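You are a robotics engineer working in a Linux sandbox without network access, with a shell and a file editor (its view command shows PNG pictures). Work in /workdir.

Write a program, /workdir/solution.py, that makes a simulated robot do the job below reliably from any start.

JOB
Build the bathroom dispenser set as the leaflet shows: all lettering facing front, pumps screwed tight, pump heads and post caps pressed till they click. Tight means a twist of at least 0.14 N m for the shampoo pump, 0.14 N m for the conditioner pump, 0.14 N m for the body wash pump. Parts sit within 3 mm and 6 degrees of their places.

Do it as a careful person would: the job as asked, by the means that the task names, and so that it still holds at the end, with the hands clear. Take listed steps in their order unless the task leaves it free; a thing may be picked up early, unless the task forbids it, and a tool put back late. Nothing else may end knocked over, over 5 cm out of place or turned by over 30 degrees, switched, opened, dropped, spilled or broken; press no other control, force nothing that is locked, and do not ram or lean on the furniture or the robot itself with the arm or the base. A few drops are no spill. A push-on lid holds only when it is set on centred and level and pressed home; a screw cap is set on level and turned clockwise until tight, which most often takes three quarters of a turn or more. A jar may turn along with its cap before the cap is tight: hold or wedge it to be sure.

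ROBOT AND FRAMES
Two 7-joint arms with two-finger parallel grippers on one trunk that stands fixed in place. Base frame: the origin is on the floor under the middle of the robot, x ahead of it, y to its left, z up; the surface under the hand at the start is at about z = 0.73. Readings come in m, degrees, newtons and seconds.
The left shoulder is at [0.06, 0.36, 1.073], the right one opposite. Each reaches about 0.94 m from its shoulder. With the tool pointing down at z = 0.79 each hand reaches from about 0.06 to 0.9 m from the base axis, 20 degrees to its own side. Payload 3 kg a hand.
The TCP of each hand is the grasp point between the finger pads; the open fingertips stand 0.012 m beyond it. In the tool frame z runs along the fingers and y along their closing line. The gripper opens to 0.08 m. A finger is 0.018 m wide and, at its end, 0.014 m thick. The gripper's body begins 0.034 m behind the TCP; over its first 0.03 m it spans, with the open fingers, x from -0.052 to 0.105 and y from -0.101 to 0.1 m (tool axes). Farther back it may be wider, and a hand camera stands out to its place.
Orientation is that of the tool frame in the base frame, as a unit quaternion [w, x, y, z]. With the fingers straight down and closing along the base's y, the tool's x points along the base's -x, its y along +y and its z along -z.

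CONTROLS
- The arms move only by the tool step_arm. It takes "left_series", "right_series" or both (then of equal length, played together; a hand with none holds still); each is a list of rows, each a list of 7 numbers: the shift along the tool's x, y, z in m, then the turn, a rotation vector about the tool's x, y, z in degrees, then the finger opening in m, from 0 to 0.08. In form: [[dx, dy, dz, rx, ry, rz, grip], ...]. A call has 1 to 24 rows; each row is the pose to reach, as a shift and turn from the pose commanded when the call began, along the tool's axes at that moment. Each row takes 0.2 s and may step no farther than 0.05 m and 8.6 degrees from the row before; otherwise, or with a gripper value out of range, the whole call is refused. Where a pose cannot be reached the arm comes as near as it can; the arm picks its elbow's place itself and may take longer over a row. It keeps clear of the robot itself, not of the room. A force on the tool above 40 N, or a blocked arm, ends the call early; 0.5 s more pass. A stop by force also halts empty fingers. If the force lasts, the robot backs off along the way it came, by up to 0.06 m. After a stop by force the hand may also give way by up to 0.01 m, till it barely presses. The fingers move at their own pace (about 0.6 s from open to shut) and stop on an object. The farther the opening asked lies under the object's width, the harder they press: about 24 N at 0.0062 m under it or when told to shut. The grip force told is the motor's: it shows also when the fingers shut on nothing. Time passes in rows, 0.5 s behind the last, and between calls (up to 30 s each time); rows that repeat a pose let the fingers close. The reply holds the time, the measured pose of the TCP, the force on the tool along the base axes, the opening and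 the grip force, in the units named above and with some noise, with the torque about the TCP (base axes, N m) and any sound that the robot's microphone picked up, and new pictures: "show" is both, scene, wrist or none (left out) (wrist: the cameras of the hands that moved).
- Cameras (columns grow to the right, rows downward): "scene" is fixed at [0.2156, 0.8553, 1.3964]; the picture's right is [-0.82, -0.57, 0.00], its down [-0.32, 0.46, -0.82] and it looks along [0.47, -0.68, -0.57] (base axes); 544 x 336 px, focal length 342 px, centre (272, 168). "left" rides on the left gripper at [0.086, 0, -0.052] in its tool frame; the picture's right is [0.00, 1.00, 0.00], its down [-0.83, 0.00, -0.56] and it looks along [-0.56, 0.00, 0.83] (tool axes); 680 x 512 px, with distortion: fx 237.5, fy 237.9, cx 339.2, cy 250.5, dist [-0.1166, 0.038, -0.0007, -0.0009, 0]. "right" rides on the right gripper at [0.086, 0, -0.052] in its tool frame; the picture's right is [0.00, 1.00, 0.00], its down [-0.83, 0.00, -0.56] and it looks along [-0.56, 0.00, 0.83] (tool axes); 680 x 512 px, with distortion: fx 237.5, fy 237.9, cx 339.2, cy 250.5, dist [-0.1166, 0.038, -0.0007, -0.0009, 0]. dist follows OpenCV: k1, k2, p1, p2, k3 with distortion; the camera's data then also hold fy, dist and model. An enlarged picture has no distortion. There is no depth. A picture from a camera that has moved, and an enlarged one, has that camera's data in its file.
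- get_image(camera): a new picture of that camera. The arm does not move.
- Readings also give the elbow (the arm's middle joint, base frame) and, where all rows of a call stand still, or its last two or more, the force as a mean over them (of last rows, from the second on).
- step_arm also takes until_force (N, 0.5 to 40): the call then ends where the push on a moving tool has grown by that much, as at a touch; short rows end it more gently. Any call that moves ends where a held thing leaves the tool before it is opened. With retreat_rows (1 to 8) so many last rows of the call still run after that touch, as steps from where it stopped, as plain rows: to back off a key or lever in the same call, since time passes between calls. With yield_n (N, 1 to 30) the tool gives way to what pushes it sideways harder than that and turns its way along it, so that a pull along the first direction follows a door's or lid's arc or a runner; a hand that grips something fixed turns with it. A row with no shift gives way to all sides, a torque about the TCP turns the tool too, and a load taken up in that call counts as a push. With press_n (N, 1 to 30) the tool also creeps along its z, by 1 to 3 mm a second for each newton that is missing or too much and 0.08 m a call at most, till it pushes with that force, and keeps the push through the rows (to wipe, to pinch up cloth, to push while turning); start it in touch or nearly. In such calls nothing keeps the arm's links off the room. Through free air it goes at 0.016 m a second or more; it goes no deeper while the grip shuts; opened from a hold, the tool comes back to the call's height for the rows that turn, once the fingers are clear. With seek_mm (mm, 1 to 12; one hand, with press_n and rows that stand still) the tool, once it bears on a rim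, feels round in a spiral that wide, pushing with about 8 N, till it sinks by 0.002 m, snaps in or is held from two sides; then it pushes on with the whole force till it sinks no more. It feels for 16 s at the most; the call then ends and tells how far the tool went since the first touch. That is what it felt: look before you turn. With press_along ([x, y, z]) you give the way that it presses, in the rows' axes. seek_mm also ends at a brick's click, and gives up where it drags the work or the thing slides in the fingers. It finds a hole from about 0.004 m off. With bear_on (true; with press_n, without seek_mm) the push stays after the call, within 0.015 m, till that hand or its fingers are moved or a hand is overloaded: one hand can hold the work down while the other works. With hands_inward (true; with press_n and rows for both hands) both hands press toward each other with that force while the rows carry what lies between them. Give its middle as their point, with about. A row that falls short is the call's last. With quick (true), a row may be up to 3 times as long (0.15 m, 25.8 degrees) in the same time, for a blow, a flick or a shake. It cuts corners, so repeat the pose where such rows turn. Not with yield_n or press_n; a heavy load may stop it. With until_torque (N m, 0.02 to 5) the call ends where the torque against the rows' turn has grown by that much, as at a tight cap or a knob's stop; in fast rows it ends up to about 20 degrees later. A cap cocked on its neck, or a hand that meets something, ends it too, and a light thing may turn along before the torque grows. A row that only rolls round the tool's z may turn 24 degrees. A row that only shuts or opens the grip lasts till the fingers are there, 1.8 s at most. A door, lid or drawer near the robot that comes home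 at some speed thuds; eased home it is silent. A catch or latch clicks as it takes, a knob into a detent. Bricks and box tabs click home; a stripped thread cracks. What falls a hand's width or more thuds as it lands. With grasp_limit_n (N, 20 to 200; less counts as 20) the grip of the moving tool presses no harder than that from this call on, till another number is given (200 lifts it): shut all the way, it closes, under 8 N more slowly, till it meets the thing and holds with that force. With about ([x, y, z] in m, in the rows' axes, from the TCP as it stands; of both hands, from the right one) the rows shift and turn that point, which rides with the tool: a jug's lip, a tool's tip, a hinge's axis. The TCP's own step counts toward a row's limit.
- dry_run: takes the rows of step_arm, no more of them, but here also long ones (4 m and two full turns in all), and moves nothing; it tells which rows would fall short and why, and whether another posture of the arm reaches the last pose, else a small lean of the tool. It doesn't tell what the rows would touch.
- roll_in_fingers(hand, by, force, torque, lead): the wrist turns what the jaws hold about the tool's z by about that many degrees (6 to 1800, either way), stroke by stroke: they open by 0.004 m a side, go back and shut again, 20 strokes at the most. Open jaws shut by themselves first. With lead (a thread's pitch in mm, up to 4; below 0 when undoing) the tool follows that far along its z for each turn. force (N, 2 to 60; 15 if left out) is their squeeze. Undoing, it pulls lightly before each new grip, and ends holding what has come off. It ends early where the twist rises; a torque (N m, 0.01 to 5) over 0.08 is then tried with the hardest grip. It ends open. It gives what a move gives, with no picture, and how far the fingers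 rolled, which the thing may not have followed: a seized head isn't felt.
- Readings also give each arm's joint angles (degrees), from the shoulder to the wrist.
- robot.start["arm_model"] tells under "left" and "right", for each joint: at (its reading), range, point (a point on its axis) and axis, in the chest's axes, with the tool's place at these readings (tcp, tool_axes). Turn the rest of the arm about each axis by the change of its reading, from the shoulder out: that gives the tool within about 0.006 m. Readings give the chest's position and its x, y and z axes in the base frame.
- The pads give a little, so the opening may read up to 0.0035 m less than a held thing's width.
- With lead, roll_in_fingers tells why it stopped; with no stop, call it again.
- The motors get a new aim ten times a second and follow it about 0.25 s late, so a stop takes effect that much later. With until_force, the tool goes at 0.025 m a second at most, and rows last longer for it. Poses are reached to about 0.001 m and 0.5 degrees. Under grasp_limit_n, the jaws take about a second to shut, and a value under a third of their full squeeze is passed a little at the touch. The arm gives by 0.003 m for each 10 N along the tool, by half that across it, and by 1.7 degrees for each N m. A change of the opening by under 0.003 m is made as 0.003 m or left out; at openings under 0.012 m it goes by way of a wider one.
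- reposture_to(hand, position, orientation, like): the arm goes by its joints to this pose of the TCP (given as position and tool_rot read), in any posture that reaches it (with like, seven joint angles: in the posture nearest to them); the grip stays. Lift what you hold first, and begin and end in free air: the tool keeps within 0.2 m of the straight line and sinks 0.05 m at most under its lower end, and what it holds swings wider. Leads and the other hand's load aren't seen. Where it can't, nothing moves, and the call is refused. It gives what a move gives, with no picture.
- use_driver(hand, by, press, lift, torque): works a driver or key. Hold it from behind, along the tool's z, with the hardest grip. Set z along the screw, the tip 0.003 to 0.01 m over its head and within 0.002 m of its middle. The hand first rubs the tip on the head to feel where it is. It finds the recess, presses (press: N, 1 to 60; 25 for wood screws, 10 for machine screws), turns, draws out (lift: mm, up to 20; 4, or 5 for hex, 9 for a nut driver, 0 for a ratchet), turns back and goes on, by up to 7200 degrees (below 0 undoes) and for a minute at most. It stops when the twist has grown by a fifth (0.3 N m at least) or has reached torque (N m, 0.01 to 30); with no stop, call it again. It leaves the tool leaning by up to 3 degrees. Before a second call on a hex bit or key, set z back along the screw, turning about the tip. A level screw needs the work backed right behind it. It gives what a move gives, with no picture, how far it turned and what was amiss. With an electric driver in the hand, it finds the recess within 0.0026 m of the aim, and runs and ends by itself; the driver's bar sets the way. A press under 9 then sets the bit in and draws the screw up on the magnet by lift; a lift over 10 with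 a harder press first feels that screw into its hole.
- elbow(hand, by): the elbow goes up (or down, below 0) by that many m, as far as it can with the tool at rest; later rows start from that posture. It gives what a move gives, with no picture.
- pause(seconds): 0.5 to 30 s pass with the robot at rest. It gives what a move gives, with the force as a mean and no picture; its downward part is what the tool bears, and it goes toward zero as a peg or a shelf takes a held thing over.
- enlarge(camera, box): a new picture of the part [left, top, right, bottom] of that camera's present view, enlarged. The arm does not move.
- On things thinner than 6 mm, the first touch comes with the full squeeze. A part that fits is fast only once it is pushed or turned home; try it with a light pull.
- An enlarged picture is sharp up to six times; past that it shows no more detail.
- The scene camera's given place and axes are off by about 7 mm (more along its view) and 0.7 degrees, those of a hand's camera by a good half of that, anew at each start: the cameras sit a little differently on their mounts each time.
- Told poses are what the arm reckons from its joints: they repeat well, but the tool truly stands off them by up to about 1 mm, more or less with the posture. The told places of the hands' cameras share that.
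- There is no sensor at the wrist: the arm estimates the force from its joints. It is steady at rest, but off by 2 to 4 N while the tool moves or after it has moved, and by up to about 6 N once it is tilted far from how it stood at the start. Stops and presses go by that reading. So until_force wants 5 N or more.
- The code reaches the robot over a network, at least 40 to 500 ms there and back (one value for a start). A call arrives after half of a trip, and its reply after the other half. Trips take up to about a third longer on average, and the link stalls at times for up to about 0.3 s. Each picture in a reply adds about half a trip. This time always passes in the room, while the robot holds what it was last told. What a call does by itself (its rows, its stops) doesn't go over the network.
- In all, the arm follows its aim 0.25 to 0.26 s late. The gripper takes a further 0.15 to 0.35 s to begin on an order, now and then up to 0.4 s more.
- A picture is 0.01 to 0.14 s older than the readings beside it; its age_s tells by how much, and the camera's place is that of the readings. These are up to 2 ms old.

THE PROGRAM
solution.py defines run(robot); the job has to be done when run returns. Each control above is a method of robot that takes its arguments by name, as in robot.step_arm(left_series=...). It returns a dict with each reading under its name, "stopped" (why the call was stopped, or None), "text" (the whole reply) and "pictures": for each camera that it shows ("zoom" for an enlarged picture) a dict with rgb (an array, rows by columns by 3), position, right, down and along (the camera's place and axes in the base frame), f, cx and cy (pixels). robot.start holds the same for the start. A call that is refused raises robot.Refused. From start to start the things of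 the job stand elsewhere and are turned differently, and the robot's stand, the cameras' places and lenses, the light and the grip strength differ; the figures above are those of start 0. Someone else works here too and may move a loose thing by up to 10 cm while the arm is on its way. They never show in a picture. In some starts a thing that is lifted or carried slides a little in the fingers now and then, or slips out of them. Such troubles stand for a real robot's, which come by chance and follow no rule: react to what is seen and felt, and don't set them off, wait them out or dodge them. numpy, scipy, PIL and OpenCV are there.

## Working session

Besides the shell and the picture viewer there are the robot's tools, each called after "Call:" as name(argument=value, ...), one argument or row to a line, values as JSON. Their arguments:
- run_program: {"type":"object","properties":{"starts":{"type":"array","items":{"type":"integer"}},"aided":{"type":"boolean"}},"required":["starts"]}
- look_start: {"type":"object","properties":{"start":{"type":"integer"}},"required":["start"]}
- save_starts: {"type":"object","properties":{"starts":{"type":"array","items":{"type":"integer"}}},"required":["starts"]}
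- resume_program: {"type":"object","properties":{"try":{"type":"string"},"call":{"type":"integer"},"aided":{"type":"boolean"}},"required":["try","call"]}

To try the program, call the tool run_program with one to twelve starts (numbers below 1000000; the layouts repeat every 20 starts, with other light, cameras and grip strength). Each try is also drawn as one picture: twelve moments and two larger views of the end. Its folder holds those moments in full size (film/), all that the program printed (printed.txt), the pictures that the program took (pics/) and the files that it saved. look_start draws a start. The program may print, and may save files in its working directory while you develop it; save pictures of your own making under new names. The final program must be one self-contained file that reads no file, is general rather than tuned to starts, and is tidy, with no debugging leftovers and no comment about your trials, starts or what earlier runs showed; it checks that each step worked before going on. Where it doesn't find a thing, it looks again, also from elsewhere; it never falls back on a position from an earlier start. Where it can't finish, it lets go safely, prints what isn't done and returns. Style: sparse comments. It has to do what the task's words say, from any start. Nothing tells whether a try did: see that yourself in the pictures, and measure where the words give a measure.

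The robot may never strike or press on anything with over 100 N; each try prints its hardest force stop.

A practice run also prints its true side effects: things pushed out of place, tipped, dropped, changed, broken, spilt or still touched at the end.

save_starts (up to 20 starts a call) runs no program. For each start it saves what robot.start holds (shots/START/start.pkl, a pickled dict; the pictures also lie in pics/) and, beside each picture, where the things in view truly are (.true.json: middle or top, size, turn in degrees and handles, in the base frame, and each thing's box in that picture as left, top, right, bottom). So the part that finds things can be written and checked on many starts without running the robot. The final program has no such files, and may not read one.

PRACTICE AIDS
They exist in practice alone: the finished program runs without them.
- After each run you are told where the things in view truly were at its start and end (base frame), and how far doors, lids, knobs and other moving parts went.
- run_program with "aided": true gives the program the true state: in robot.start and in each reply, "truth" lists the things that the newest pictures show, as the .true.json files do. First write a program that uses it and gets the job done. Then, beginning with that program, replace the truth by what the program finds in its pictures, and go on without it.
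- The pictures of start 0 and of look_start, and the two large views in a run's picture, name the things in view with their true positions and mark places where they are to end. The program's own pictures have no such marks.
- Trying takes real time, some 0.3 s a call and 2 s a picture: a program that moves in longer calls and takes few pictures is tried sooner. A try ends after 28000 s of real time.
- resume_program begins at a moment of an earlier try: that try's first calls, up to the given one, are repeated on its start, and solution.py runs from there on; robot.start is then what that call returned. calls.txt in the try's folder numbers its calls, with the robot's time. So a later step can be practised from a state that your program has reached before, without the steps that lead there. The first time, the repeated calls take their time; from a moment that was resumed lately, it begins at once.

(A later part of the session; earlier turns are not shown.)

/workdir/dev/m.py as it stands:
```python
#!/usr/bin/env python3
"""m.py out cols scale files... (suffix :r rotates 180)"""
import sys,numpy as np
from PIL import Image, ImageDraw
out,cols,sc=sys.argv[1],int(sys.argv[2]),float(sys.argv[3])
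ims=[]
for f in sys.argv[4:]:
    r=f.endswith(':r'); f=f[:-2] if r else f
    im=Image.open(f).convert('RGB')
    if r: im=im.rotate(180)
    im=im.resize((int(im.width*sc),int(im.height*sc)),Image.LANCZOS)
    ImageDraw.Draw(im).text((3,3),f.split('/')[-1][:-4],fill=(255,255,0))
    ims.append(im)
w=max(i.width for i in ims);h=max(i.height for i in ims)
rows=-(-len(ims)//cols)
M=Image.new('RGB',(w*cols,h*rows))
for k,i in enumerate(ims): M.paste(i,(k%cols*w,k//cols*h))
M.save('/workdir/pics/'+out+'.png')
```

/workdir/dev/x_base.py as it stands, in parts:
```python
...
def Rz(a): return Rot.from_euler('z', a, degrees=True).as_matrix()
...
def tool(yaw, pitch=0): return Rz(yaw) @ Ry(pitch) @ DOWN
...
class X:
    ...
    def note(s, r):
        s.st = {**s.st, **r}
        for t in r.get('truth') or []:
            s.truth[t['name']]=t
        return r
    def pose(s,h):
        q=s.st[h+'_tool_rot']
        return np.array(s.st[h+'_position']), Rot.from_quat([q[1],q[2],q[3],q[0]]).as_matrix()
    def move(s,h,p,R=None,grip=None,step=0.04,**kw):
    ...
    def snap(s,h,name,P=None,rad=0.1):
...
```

View /workdir/pics/a.png

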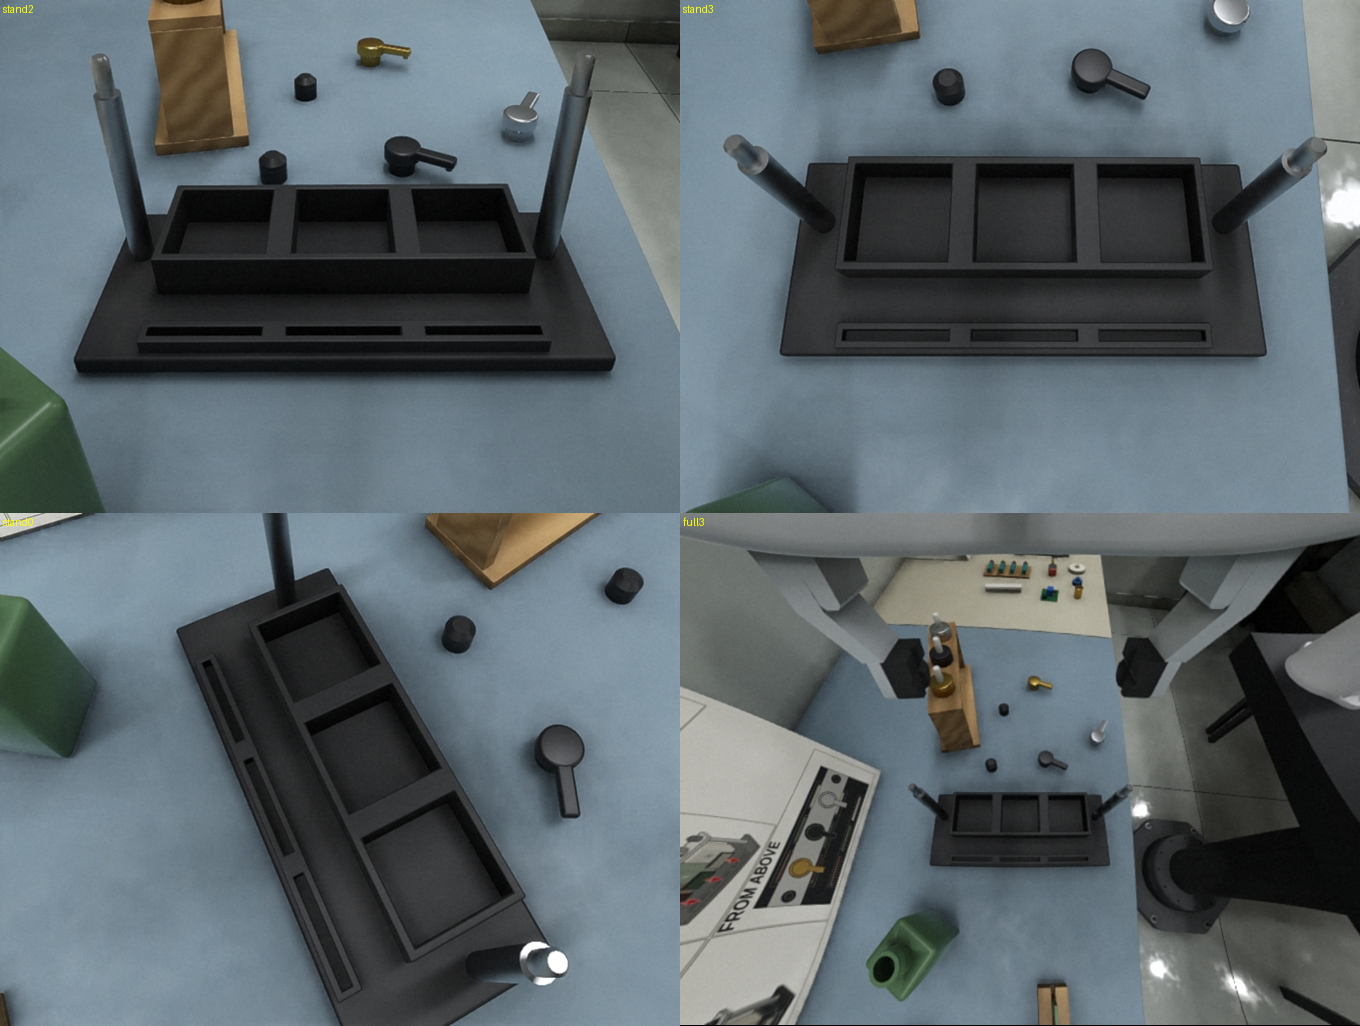

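View /workdir/pics/b.png

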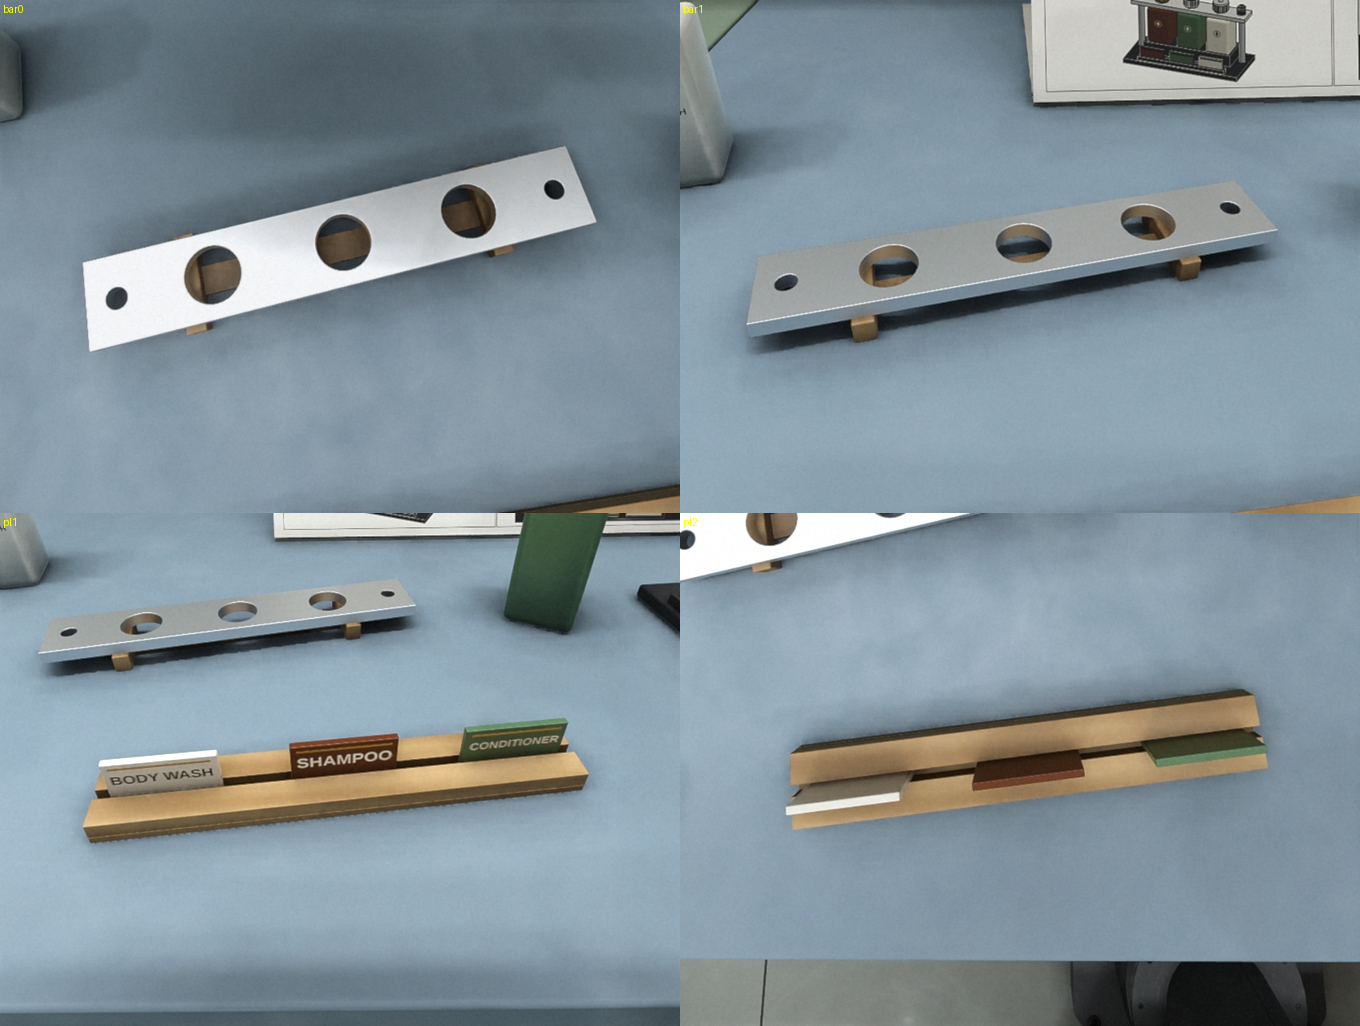

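View /workdir/pics/c.png

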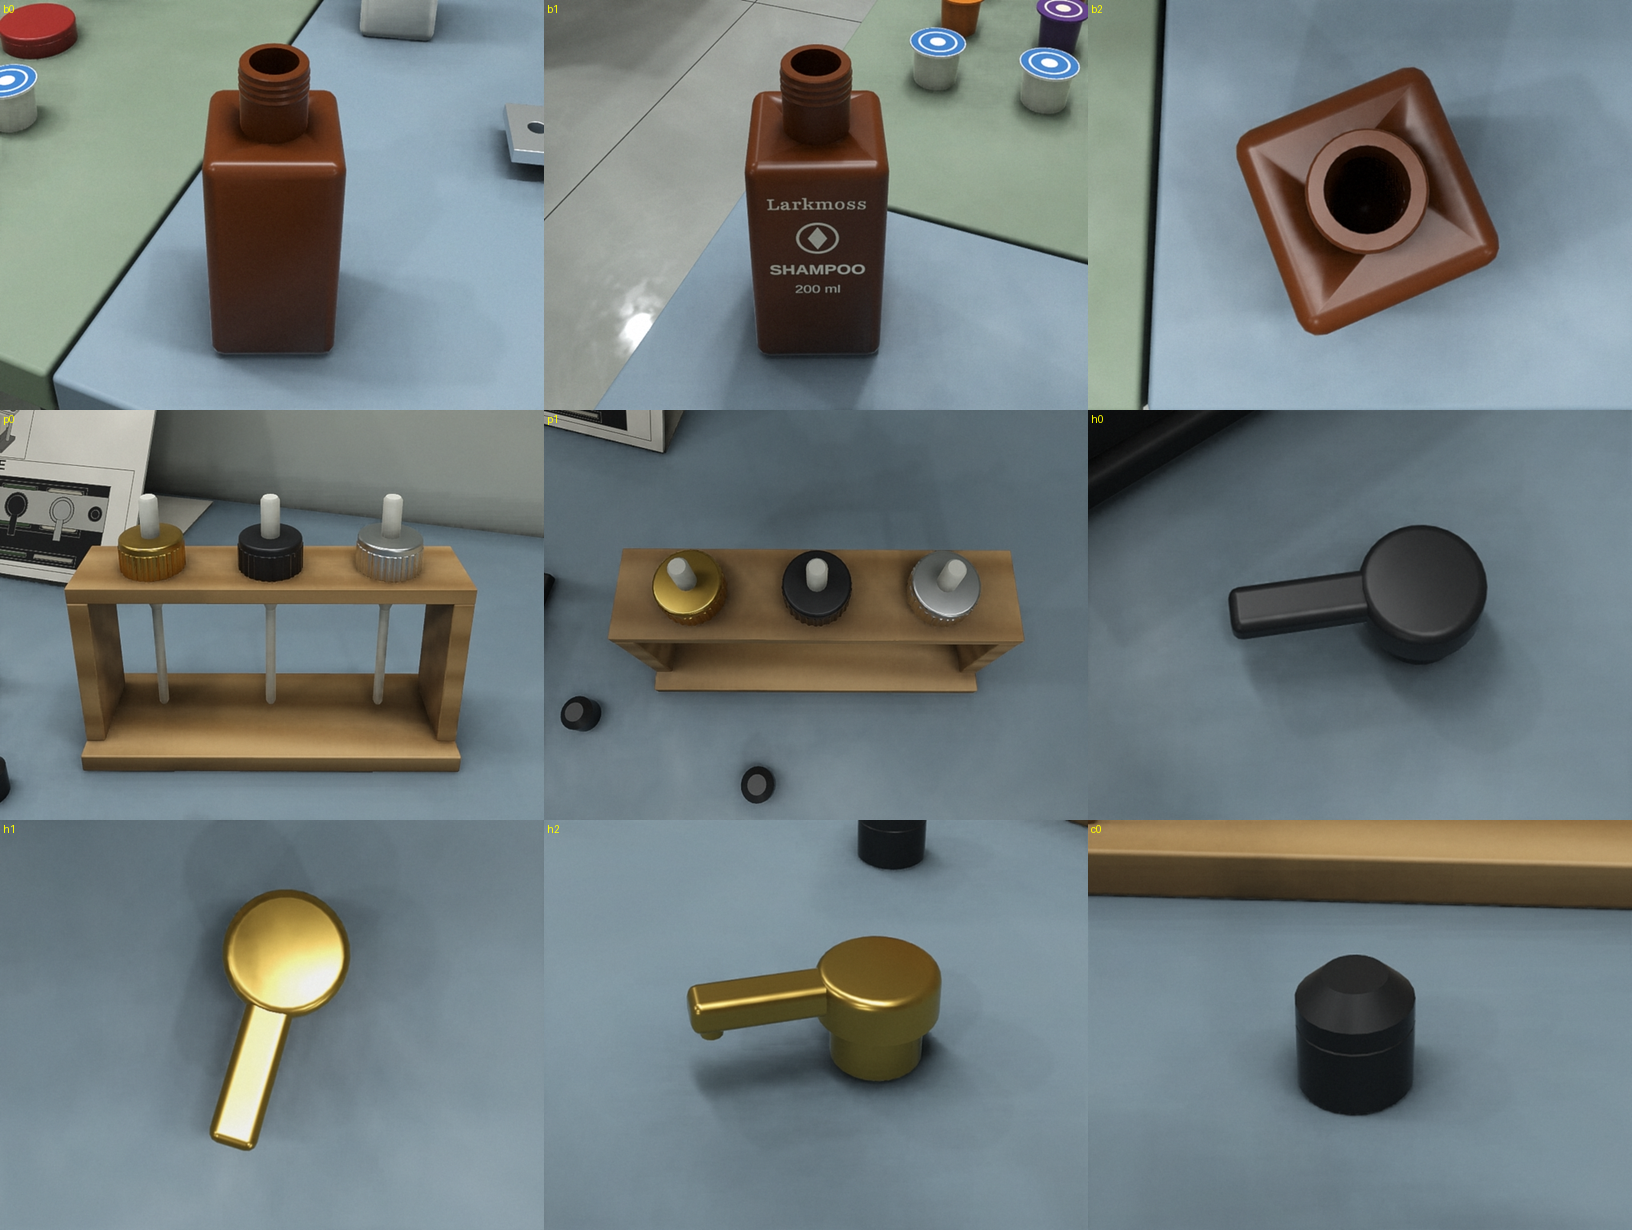

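```bash
cd /workdir/dev; cat > t1.py <<'E'
import pickle,numpy as np
from x_base import *
R='../runs/004_start0/'
def L(n): return pickle.load(open(R+n+'.pkl','rb'))
def ray(p,u,v,sc=1):
    h,w=p['rgb'].shape[:2]; u=w-1-u/sc; v=h-1-v/sc
    d=p['right']*(u-p['cx'])/p['f']+p['down']*(v-p['cy'])/p['f']+p['along']
    return p['position'],d/np.linalg.norm(d)
def tri(*rays):
    A=sum(np.eye(3)-np.outer(d,d) for o,d in rays); b=sum((np.eye(3)-np.outer(d,d))@o for o,d in rays)
    return np.linalg.solve(A,b)
a,b=L('stand2'),L('stand3')
pts={'baseFL':((75,359),(781,353)),'baseFR':((615,359),(1266,352)),'blkBL':((179,186),(848,156)),'blkBR':((508,184),(1200,158)),'blkFL':((152,259),(837,269)),'blkFR':((535,258),(1212,270)),
'railBL':((142,322),(837,323)),'railFR':((551,341),(1212,345)),'postL':((99,58),(731,142)),'postR':((585,58),(1318,146)),'shL':((107,96),(752,160)),'p2BL':((297,190),(975,164)),'p2FR':((394,254),(1076,263)),'s2BL':((287,326),(970,329)),'s2FR':((402,336),(1078,341)),'p1BL':((183,190),(856,163))}
for k,(p,q) in pts.items():
    P=tri(ray(a,*p),ray(b,q[0]-680,q[1]))
    print(k,np.round(Rz(174)@(P-[0.662,0.017,0.73])*1000,1))
print({k:v for k,v in a.items() if k not in('rgb','truth')})
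E
python3 t1.py
```

```text
baseFL [-118.5  -51.9    8.7]
baseFR [125.5 -50.    6.8]
blkBL [-90.1  44.1  33. ]
blkBR [95.3 44.1 34.1]
blkFL [-89.  -14.9  34.1]
blkFR [ 94.7 -14.1  34. ]
railBL [-90.3 -38.3  17.2]
railFR [ 95.9 -47.4  15.7]
postL [-106.7   15.1  126.7]
postR [111.1  15.7 126. ]
shL [-106.7   15.   107.3]
p2BL [-23.2  40.1  33.1]
p2FR [ 27.7 -11.1  33.8]
s2BL [-23.6 -40.7  17.5]
s2FR [ 29.2 -46.   17.2]
p1BL [-86.2  40.1  33.1]
{'position': array([0.6362, 0.2518, 0.9774]), 'right': array([0.9938, 0.1104, 0.0056]), 'down': array([ 0.0516, -0.5086,  0.8595]), 'along': array([ 0.0977, -0.8539, -0.5111]), 'f': 623.4, 'cx': 344.1, 'cy': 399.2, 'age_s': 0.122, 'tool': (array([0.6475, 0.1507, 0.967 ]), array([[-0.0969845 ,  0.99393622,  0.05181504],
       [ 0.90138609,  0.10978982, -0.41886669],
       [-0.42201554,  0.00608177, -0.9065682 ]])), 'hand': 'left', 'joints': [-10.7, 18.2, 27.7, 116.7, 23.5, 39.7, -85.9]}
```

```bash
cd /workdir/dev; cat > x2.py <<'E'
def run(robot):
    x=X(robot); T=x.truth
    # photograph right hand with the left camera
    x.move('left',[0.5,0.3,1.05])
    P=np.array([0.5,-0.08,0.97])
    x.move('right',P,tool(0))
    def side(name,z=1.0):
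        x.snap('left',name,P+[0,0,0.07],0.19)
    x.move('left',[0.5,0.22,1.07],tool(-90,-45))
    side('hand0')
    x.move('right',P,tool(90)); side('hand1')
    x.move('right',P,tool(90),grip=0.05); x.move('right',P); x.snap('left','hand2',P+[0,0,0.015],0.07)
    x.move('right',P,tool(45)); side('hand3')
    x.move('right',P,tool(0)); x.snap('left','hand4',P+[0,0,0.015],0.07)
    x.move('right',P,tool(-90)); side('hand5')
    x.snap('left','hand6',P+[0,0,0.015],0.07)
    x.move('right',[0.45,-0.45,1.05],tool(0),grip=0.08)
    x.move('left',[0.5,0.2,1.05],tool(-45))
    S=np.array([0.662,0.017,0.73]); Q=Rz(-174)
    G=S+Q@[-0.015,0.0145,0.03]
    x.move('left',G+[0,0,0.2],tool(6))
    x.move('left',G+[0,0,0.02],tool(6))
    r=x.move('left',G,tool(6),until_force=8); print(r['text'])
    r=x.note(robot.step_arm(left_series=[[0,0,0,0,0,0,0.0]]*3)); x.grip['left']=0; print(r['left_gripper_width'],r['left_gripper_force'],r['left_wrist_force'])
    r=x.move('left',G+[0,0,0.01],until_force=25); print(r['stopped'],r['left_position'],r['left_wrist_force'],r['left_torque'])
    r=x.note(robot.pause(seconds=1)); print(r['left_wrist_force'])
    if x.pose('left')[0][2]>G[2]+0.008:
        r=x.move('left',G+[0,0,0.03]);r=x.note(robot.pause(seconds=1)); print(r['left_wrist_force'],r['left_torque'])
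        x.snap('left','lifted')
        x.move('left',G+[0,0,0.15])
        x.move('left',G+[-0.06,0.03,0.15],tool(41))
        x.move('left',G+[-0.06,0.03,0.01],tool(41))
        x.move('left',G+[-0.06,0.03,-0.003],tool(41),until_force=8)
    x.move('left',x.pose('left')[0],grip=0.08)
    x.move('left',x.pose('left')[0]+[0,0,0.2])
E
cat x_base.py x2.py > ../solution.py
```

```text
(no output)
```

Call:
run_program(
  starts=[0],
  aided=true,
)

```text
start 0: the program ran to its end; ended at 42 s after 26 calls; force stops 0; side effects: none; picture: runs/005_start0/film.png
truly, at the start (base frame, m): dispenser stand middle [0.662, 0.017, 0.794], turned -174.0 degrees; shampoo bottle middle [0.559, 0.572, 0.791], turned 22.0 degrees; shampoo name plate middle [0.592, 0.309, 0.748], turned -83.0 degrees; conditioner bottle middle [0.753, 0.161, 0.791], turned 62.0 degrees; conditioner name plate middle [0.602, 0.228, 0.748], turned -83.0 degrees; body wash bottle middle [0.813, 0.582, 0.791], turned -77.0 degrees; body wash name plate middle [0.582, 0.391, 0.748], turned -83.0 degrees; lock bar middle [0.723, 0.38, 0.746], turned -77.0 degrees; shampoo pump middle [0.782, -0.137, 0.806], turned -73.0 degrees; shampoo pump head middle [0.652, -0.248, 0.74], turned -107.0 degrees; conditioner pump middle [0.798, -0.193, 0.806], turned -73.0 degrees; conditioner pump head middle [0.622, -0.089, 0.74], turned -111.0 degrees; body wash pump middle [0.815, -0.249, 0.806], turned -73.0 degrees; body wash pump head middle [0.547, -0.153, 0.74], turned -24.0 degrees; post cap middle [0.712, -0.186, 0.739], turned -58.0 degrees; post cap middle [0.716, -0.076, 0.739], turned -90.0 degrees
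truly, at the end (base frame, m): dispenser stand middle [0.662, 0.02, 0.794], turned -174.0 degrees; shampoo bottle middle [0.559, 0.572, 0.791], turned 22.0 degrees; shampoo name plate middle [0.592, 0.309, 0.748], turned -83.0 degrees; conditioner bottle middle [0.753, 0.161, 0.791], turned 62.0 degrees; conditioner name plate middle [0.602, 0.228, 0.748], turned -83.0 degrees; body wash bottle middle [0.813, 0.582, 0.791], turned -77.0 degrees; body wash name plate middle [0.582, 0.391, 0.748], turned -83.0 degrees; lock bar middle [0.723, 0.38, 0.746], turned -77.0 degrees; shampoo pump middle [0.782, -0.137, 0.806], turned -73.0 degrees; shampoo pump head middle [0.652, -0.248, 0.74], turned -107.0 degrees; conditioner pump middle [0.798, -0.193, 0.806], turned -73.0 degrees; conditioner pump head middle [0.622, -0.089, 0.74], turned -111.0 degrees; body wash pump middle [0.815, -0.249, 0.806], turned -73.0 degrees; body wash pump head middle [0.547, -0.153, 0.74], turned -24.0 degrees; post cap middle [0.712, -0.186, 0.739], turned -58.0 degrees; post cap middle [0.716, -0.076, 0.739], turned -90.0 degrees
stopped stopped in row 1 (left hand): the force on the tool changed by as much as was asked; the commanded pose now lies on the row's line, as far along as the tool got
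time_s: 34.4
left_position: [0.679, 0.0038, 0.7621]
left_tool_rot: [0.003, -0.052, 0.999, 0.001]
left_wrist_force: [1.4, 0.3, 0.4]
left_torque: [-0.07, 0.04, -0.02]
left_gripper_width: 0.08
left_gripper_force: 0.1
left_joint angles: [30.4, 53.7, -0.5, 83.4, 0.2, 42.8, 36.0]
left_elbow: [0.3221, 0.207, 1.194]
right_position: [0.4525, -0.45, 1.0506]
right_tool_rot: [-0.002, -0.003, 1.0, -0.001]
right_wrist_force: [-2.1, 0.8, -1.2]
right_torque: [0.1, 0.0, 0.23]
right_gripper_width: 0.08
right_gripper_force: 0.0
right_joint angles: [126.7, 30.4, -141.9, 145.8, 20.8, 60.8, -30.2]
right_elbow: [0.0391, -0.246, 1.3781]
left joints allow a turn about the tool's z of: [270.0, -100.0]
chest position: [-0.0001, -0.0, 1.0729]
chest axes: [[1.0, 0.0, 0.0], [0.0, 1.0, 0.0], [0.0, 0.0, 1.0]]
stopped in row 1 (left hand): the force on the tool changed by as much as was asked; the commanded pose now lies on the row's line, as far along as the tool got
0.058 24.1 [2.3, -0.9, 0.1]
None [0.6768, 0.0058, 0.7625] [0.4, -0.1, -13.4] [-0.39, 0.13, 0.06]
[-0.2, 0.8, -17.0]
```

```bash
cd /workdir/dev; R=../runs/005_start0; ./m.py a 3 0.8 $R/hand{0,1,3,2,4,5}.png:r
```

```text
(no output)
```

View /workdir/pics/a.png

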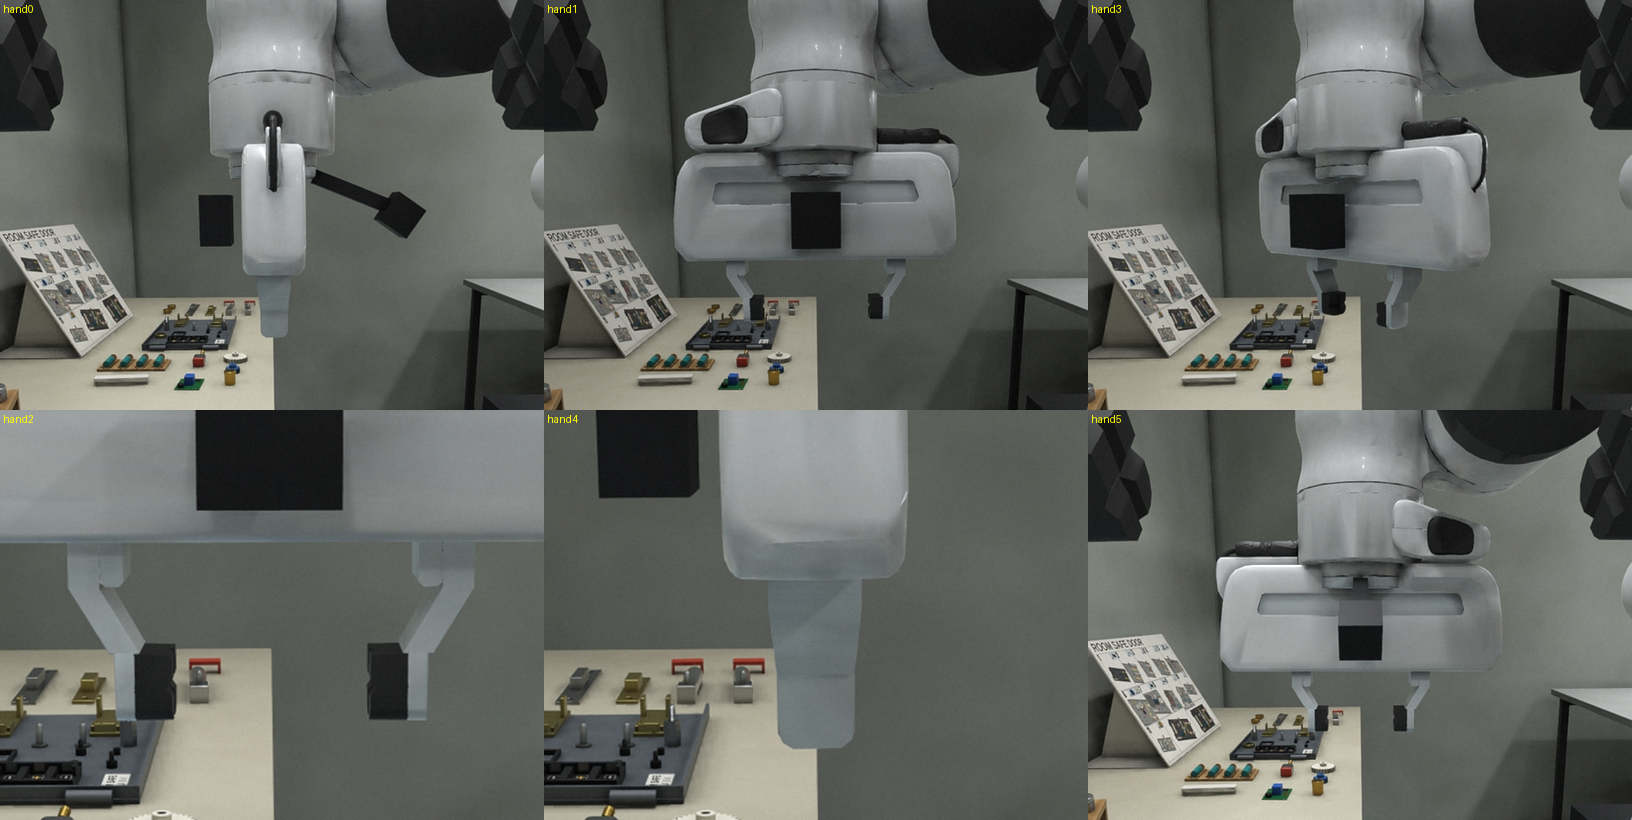

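View /workdir/runs/005_start0/film.png

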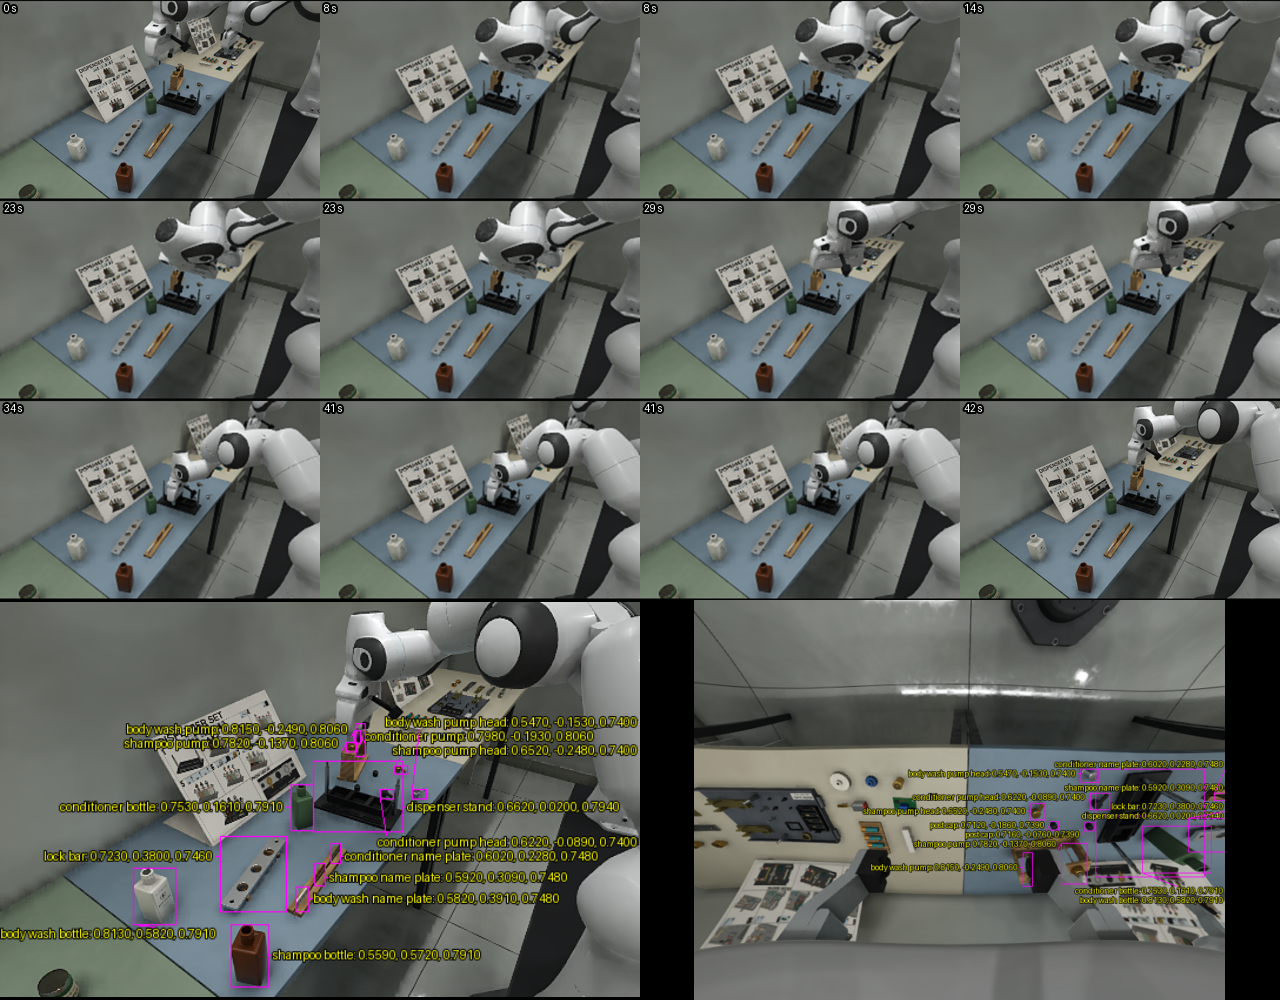

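```bash
cd /workdir/dev; cat > x2.py <<'E'
def run(robot):
    x=X(robot); T=x.truth
    def pr(r,t=''): print(t,r['stopped'],r['left_position'],r['left_tool_rot'],r['left_wrist_force'],r['left_torque'],r['left_gripper_width'],r['left_gripper_force'])
    x.move('right',[0.5,-0.4,1.05])
    S=np.array([0.662,0.017,0.73]); Q=Rz(-174)
    G=S+Q@[0,0.0145,0.035]
    R=tool(6)
    G=S+Q@[-0.010,0.0145,0.036]
    x.move('left',G+[0,0,0.2],R)
    x.move('left',G+[0,0,0.02],R)
    r=x.move('left',G,R,until_force=8); pr(r)
    r=x.note(robot.step_arm(left_series=[[0,0,0,0,0,0,0.0]]*3)); x.grip['left']=0; pr(r)
    for i in range(5):
        r=x.note(robot.step_arm(left_series=[[0,0,-0.005,0,0,0,0.0]]*4)); pr(r,i)
    r=x.note(robot.pause(seconds=1)); pr(r)
    x.snap('left','lifted')
    x.move('left',G+[-0.03,0.03,0.05],tool(26),step=0.01); pr(x.st)
    x.move('left',G+[-0.07,0.045,0.05],tool(86),step=0.01); pr(x.st)
    x.snap('left','lifted2')
    r=x.note(robot.pause(seconds=1)); pr(r)
    x.move('left',G+[-0.07,0.045,0.01],tool(86),step=0.01); pr(x.st)
    for i in range(5):
        r=x.note(robot.step_arm(left_series=[[0,0,0.004,0,0,0,0.0]]*3)); pr(r,i)
        if r['left_wrist_force'][2]>0: break
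    x.move('left',x.pose('left')[0],grip=0.08)
    x.move('left',x.pose('left')[0]+[0,0,0.2])
E
cat x_base.py x2.py > ../solution.py
```

```text
(no output)
```

Call:
run_program(
  starts=[0],
  aided=true,
)

```text
start 0: the program ran to its end; ended at 34 s after 24 calls; force stops 0; side effects: none; picture: runs/006_start0/film.png
truly, at the start (base frame, m): dispenser stand middle [0.662, 0.017, 0.794], turned -174.0 degrees; shampoo bottle middle [0.559, 0.572, 0.791], turned 22.0 degrees; shampoo name plate middle [0.592, 0.309, 0.748], turned -83.0 degrees; conditioner bottle middle [0.753, 0.161, 0.791], turned 62.0 degrees; conditioner name plate middle [0.602, 0.228, 0.748], turned -83.0 degrees; body wash bottle middle [0.813, 0.582, 0.791], turned -77.0 degrees; body wash name plate middle [0.582, 0.391, 0.748], turned -83.0 degrees; lock bar middle [0.723, 0.38, 0.746], turned -77.0 degrees; shampoo pump middle [0.782, -0.137, 0.806], turned -73.0 degrees; shampoo pump head middle [0.652, -0.248, 0.74], turned -107.0 degrees; conditioner pump middle [0.798, -0.193, 0.806], turned -73.0 degrees; conditioner pump head middle [0.622, -0.089, 0.74], turned -111.0 degrees; body wash pump middle [0.815, -0.249, 0.806], turned -73.0 degrees; body wash pump head middle [0.547, -0.153, 0.74], turned -24.0 degrees; post cap middle [0.712, -0.186, 0.739], turned -58.0 degrees; post cap middle [0.716, -0.076, 0.739], turned -90.0 degrees
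truly, at the end (base frame, m): dispenser stand middle [0.587, 0.041, 0.794], turned -94.0 degrees; shampoo bottle middle [0.559, 0.572, 0.791], turned 22.0 degrees; shampoo name plate middle [0.592, 0.309, 0.748], turned -83.0 degrees; conditioner bottle middle [0.753, 0.161, 0.791], turned 62.0 degrees; conditioner name plate middle [0.602, 0.228, 0.748], turned -83.0 degrees; body wash bottle middle [0.813, 0.582, 0.791], turned -77.0 degrees; body wash name plate middle [0.582, 0.391, 0.748], turned -83.0 degrees; lock bar middle [0.723, 0.38, 0.746], turned -77.0 degrees; shampoo pump middle [0.782, -0.137, 0.806], turned -73.0 degrees; shampoo pump head middle [0.652, -0.248, 0.74], turned -107.0 degrees; conditioner pump middle [0.798, -0.193, 0.806], turned -73.0 degrees; conditioner pump head middle [0.617, -0.093, 0.738], turned -108.0 degrees; body wash pump middle [0.815, -0.249, 0.806], turned -73.0 degrees; body wash pump head middle [0.547, -0.153, 0.74], turned -24.0 degrees; post cap middle [0.712, -0.186, 0.739], turned -58.0 degrees; post cap middle [0.716, -0.076, 0.739], turned -90.0 degrees
 None [0.673, 0.0043, 0.7651] [0.001, -0.052, 0.999, 0.003] [0.4, 1.9, 1.2] [-0.12, -0.07, 0.12] 0.08 0.0
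 None [0.6731, 0.0035, 0.7653] [-0.002, -0.051, 0.999, -0.001] [2.3, -2.5, -0.7] [-0.8, -0.24, -0.44] 0.0578 23.3
0 None [0.6724, 0.0048, 0.7653] [-0.003, -0.052, 0.999, -0.001] [-0.2, -1.2, -4.7] [0.1, -0.28, 0.2] 0.058 23.9
1 None [0.6736, 0.0044, 0.7694] [0.001, -0.051, 0.999, -0.003] [0.3, 0.3, -16.5] [-0.24, -0.25, 0.06] 0.058 24.0
2 None [0.6733, 0.0041, 0.7797] [0.0, -0.051, 0.999, 0.001] [0.4, 0.1, -16.4] [-0.18, -0.29, 0.04] 0.058 24.0
3 None [0.6736, 0.0042, 0.7849] [0.0, -0.051, 0.999, 0.001] [0.2, 1.1, -17.2] [-0.21, -0.31, -0.03] 0.058 23.8
4 None [0.6734, 0.0043, 0.7896] [0.0, -0.051, 0.999, 0.001] [1.7, 1.0, -16.6] [-0.14, 0.01, -0.1] 0.058 24.1
 None [0.6734, 0.0043, 0.7895] [0.0, -0.051, 0.999, 0.001] [1.6, 1.1, -16.5] [-0.16, 0.0, -0.12] 0.058 23.9
 None [0.6435, 0.0334, 0.8164] [0.0, -0.225, 0.974, 0.001] [0.5, 0.6, -17.0] [-0.3, -0.15, -0.02] 0.058 24.1
 None [0.6032, 0.0483, 0.8164] [-0.003, -0.679, 0.734, 0.001] [0.9, -0.1, -16.8] [0.31, -0.16, -0.16] 0.058 24.2
 None [0.6034, 0.0485, 0.8159] [-0.004, -0.682, 0.731, 0.001] [0.7, 0.2, -17.8] [0.18, -0.24, 0.19] 0.058 23.7
 None [0.6037, 0.0489, 0.7763] [0.001, -0.681, 0.732, 0.001] [0.7, 0.5, -17.2] [0.18, -0.24, 0.0] 0.058 23.9
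0 None [0.6036, 0.0482, 0.7727] [0.001, -0.681, 0.733, -0.001] [0.0, 1.3, -14.6] [-0.23, -0.02, 0.05] 0.058 23.9
1 None [0.6042, 0.0489, 0.7692] [-0.002, -0.681, 0.732, -0.002] [0.7, 1.7, -14.2] [-0.06, -0.23, 0.11] 0.058 23.7
2 None [0.6035, 0.049, 0.7662] [0.001, -0.681, 0.732, -0.002] [-0.2, 0.7, -12.7] [-0.11, -0.09, -0.07] 0.058 23.7
3 None [0.6037, 0.0489, 0.766] [0.001, -0.681, 0.732, -0.001] [3.1, 1.0, -7.9] [-0.07, 0.2, 0.27] 0.058 24.3
4 None [0.6037, 0.0489, 0.7657] [0.001, -0.681, 0.732, -0.001] [-2.2, 5.2, 5.2] [-0.37, -0.17, 0.1] 0.058 24.2
```

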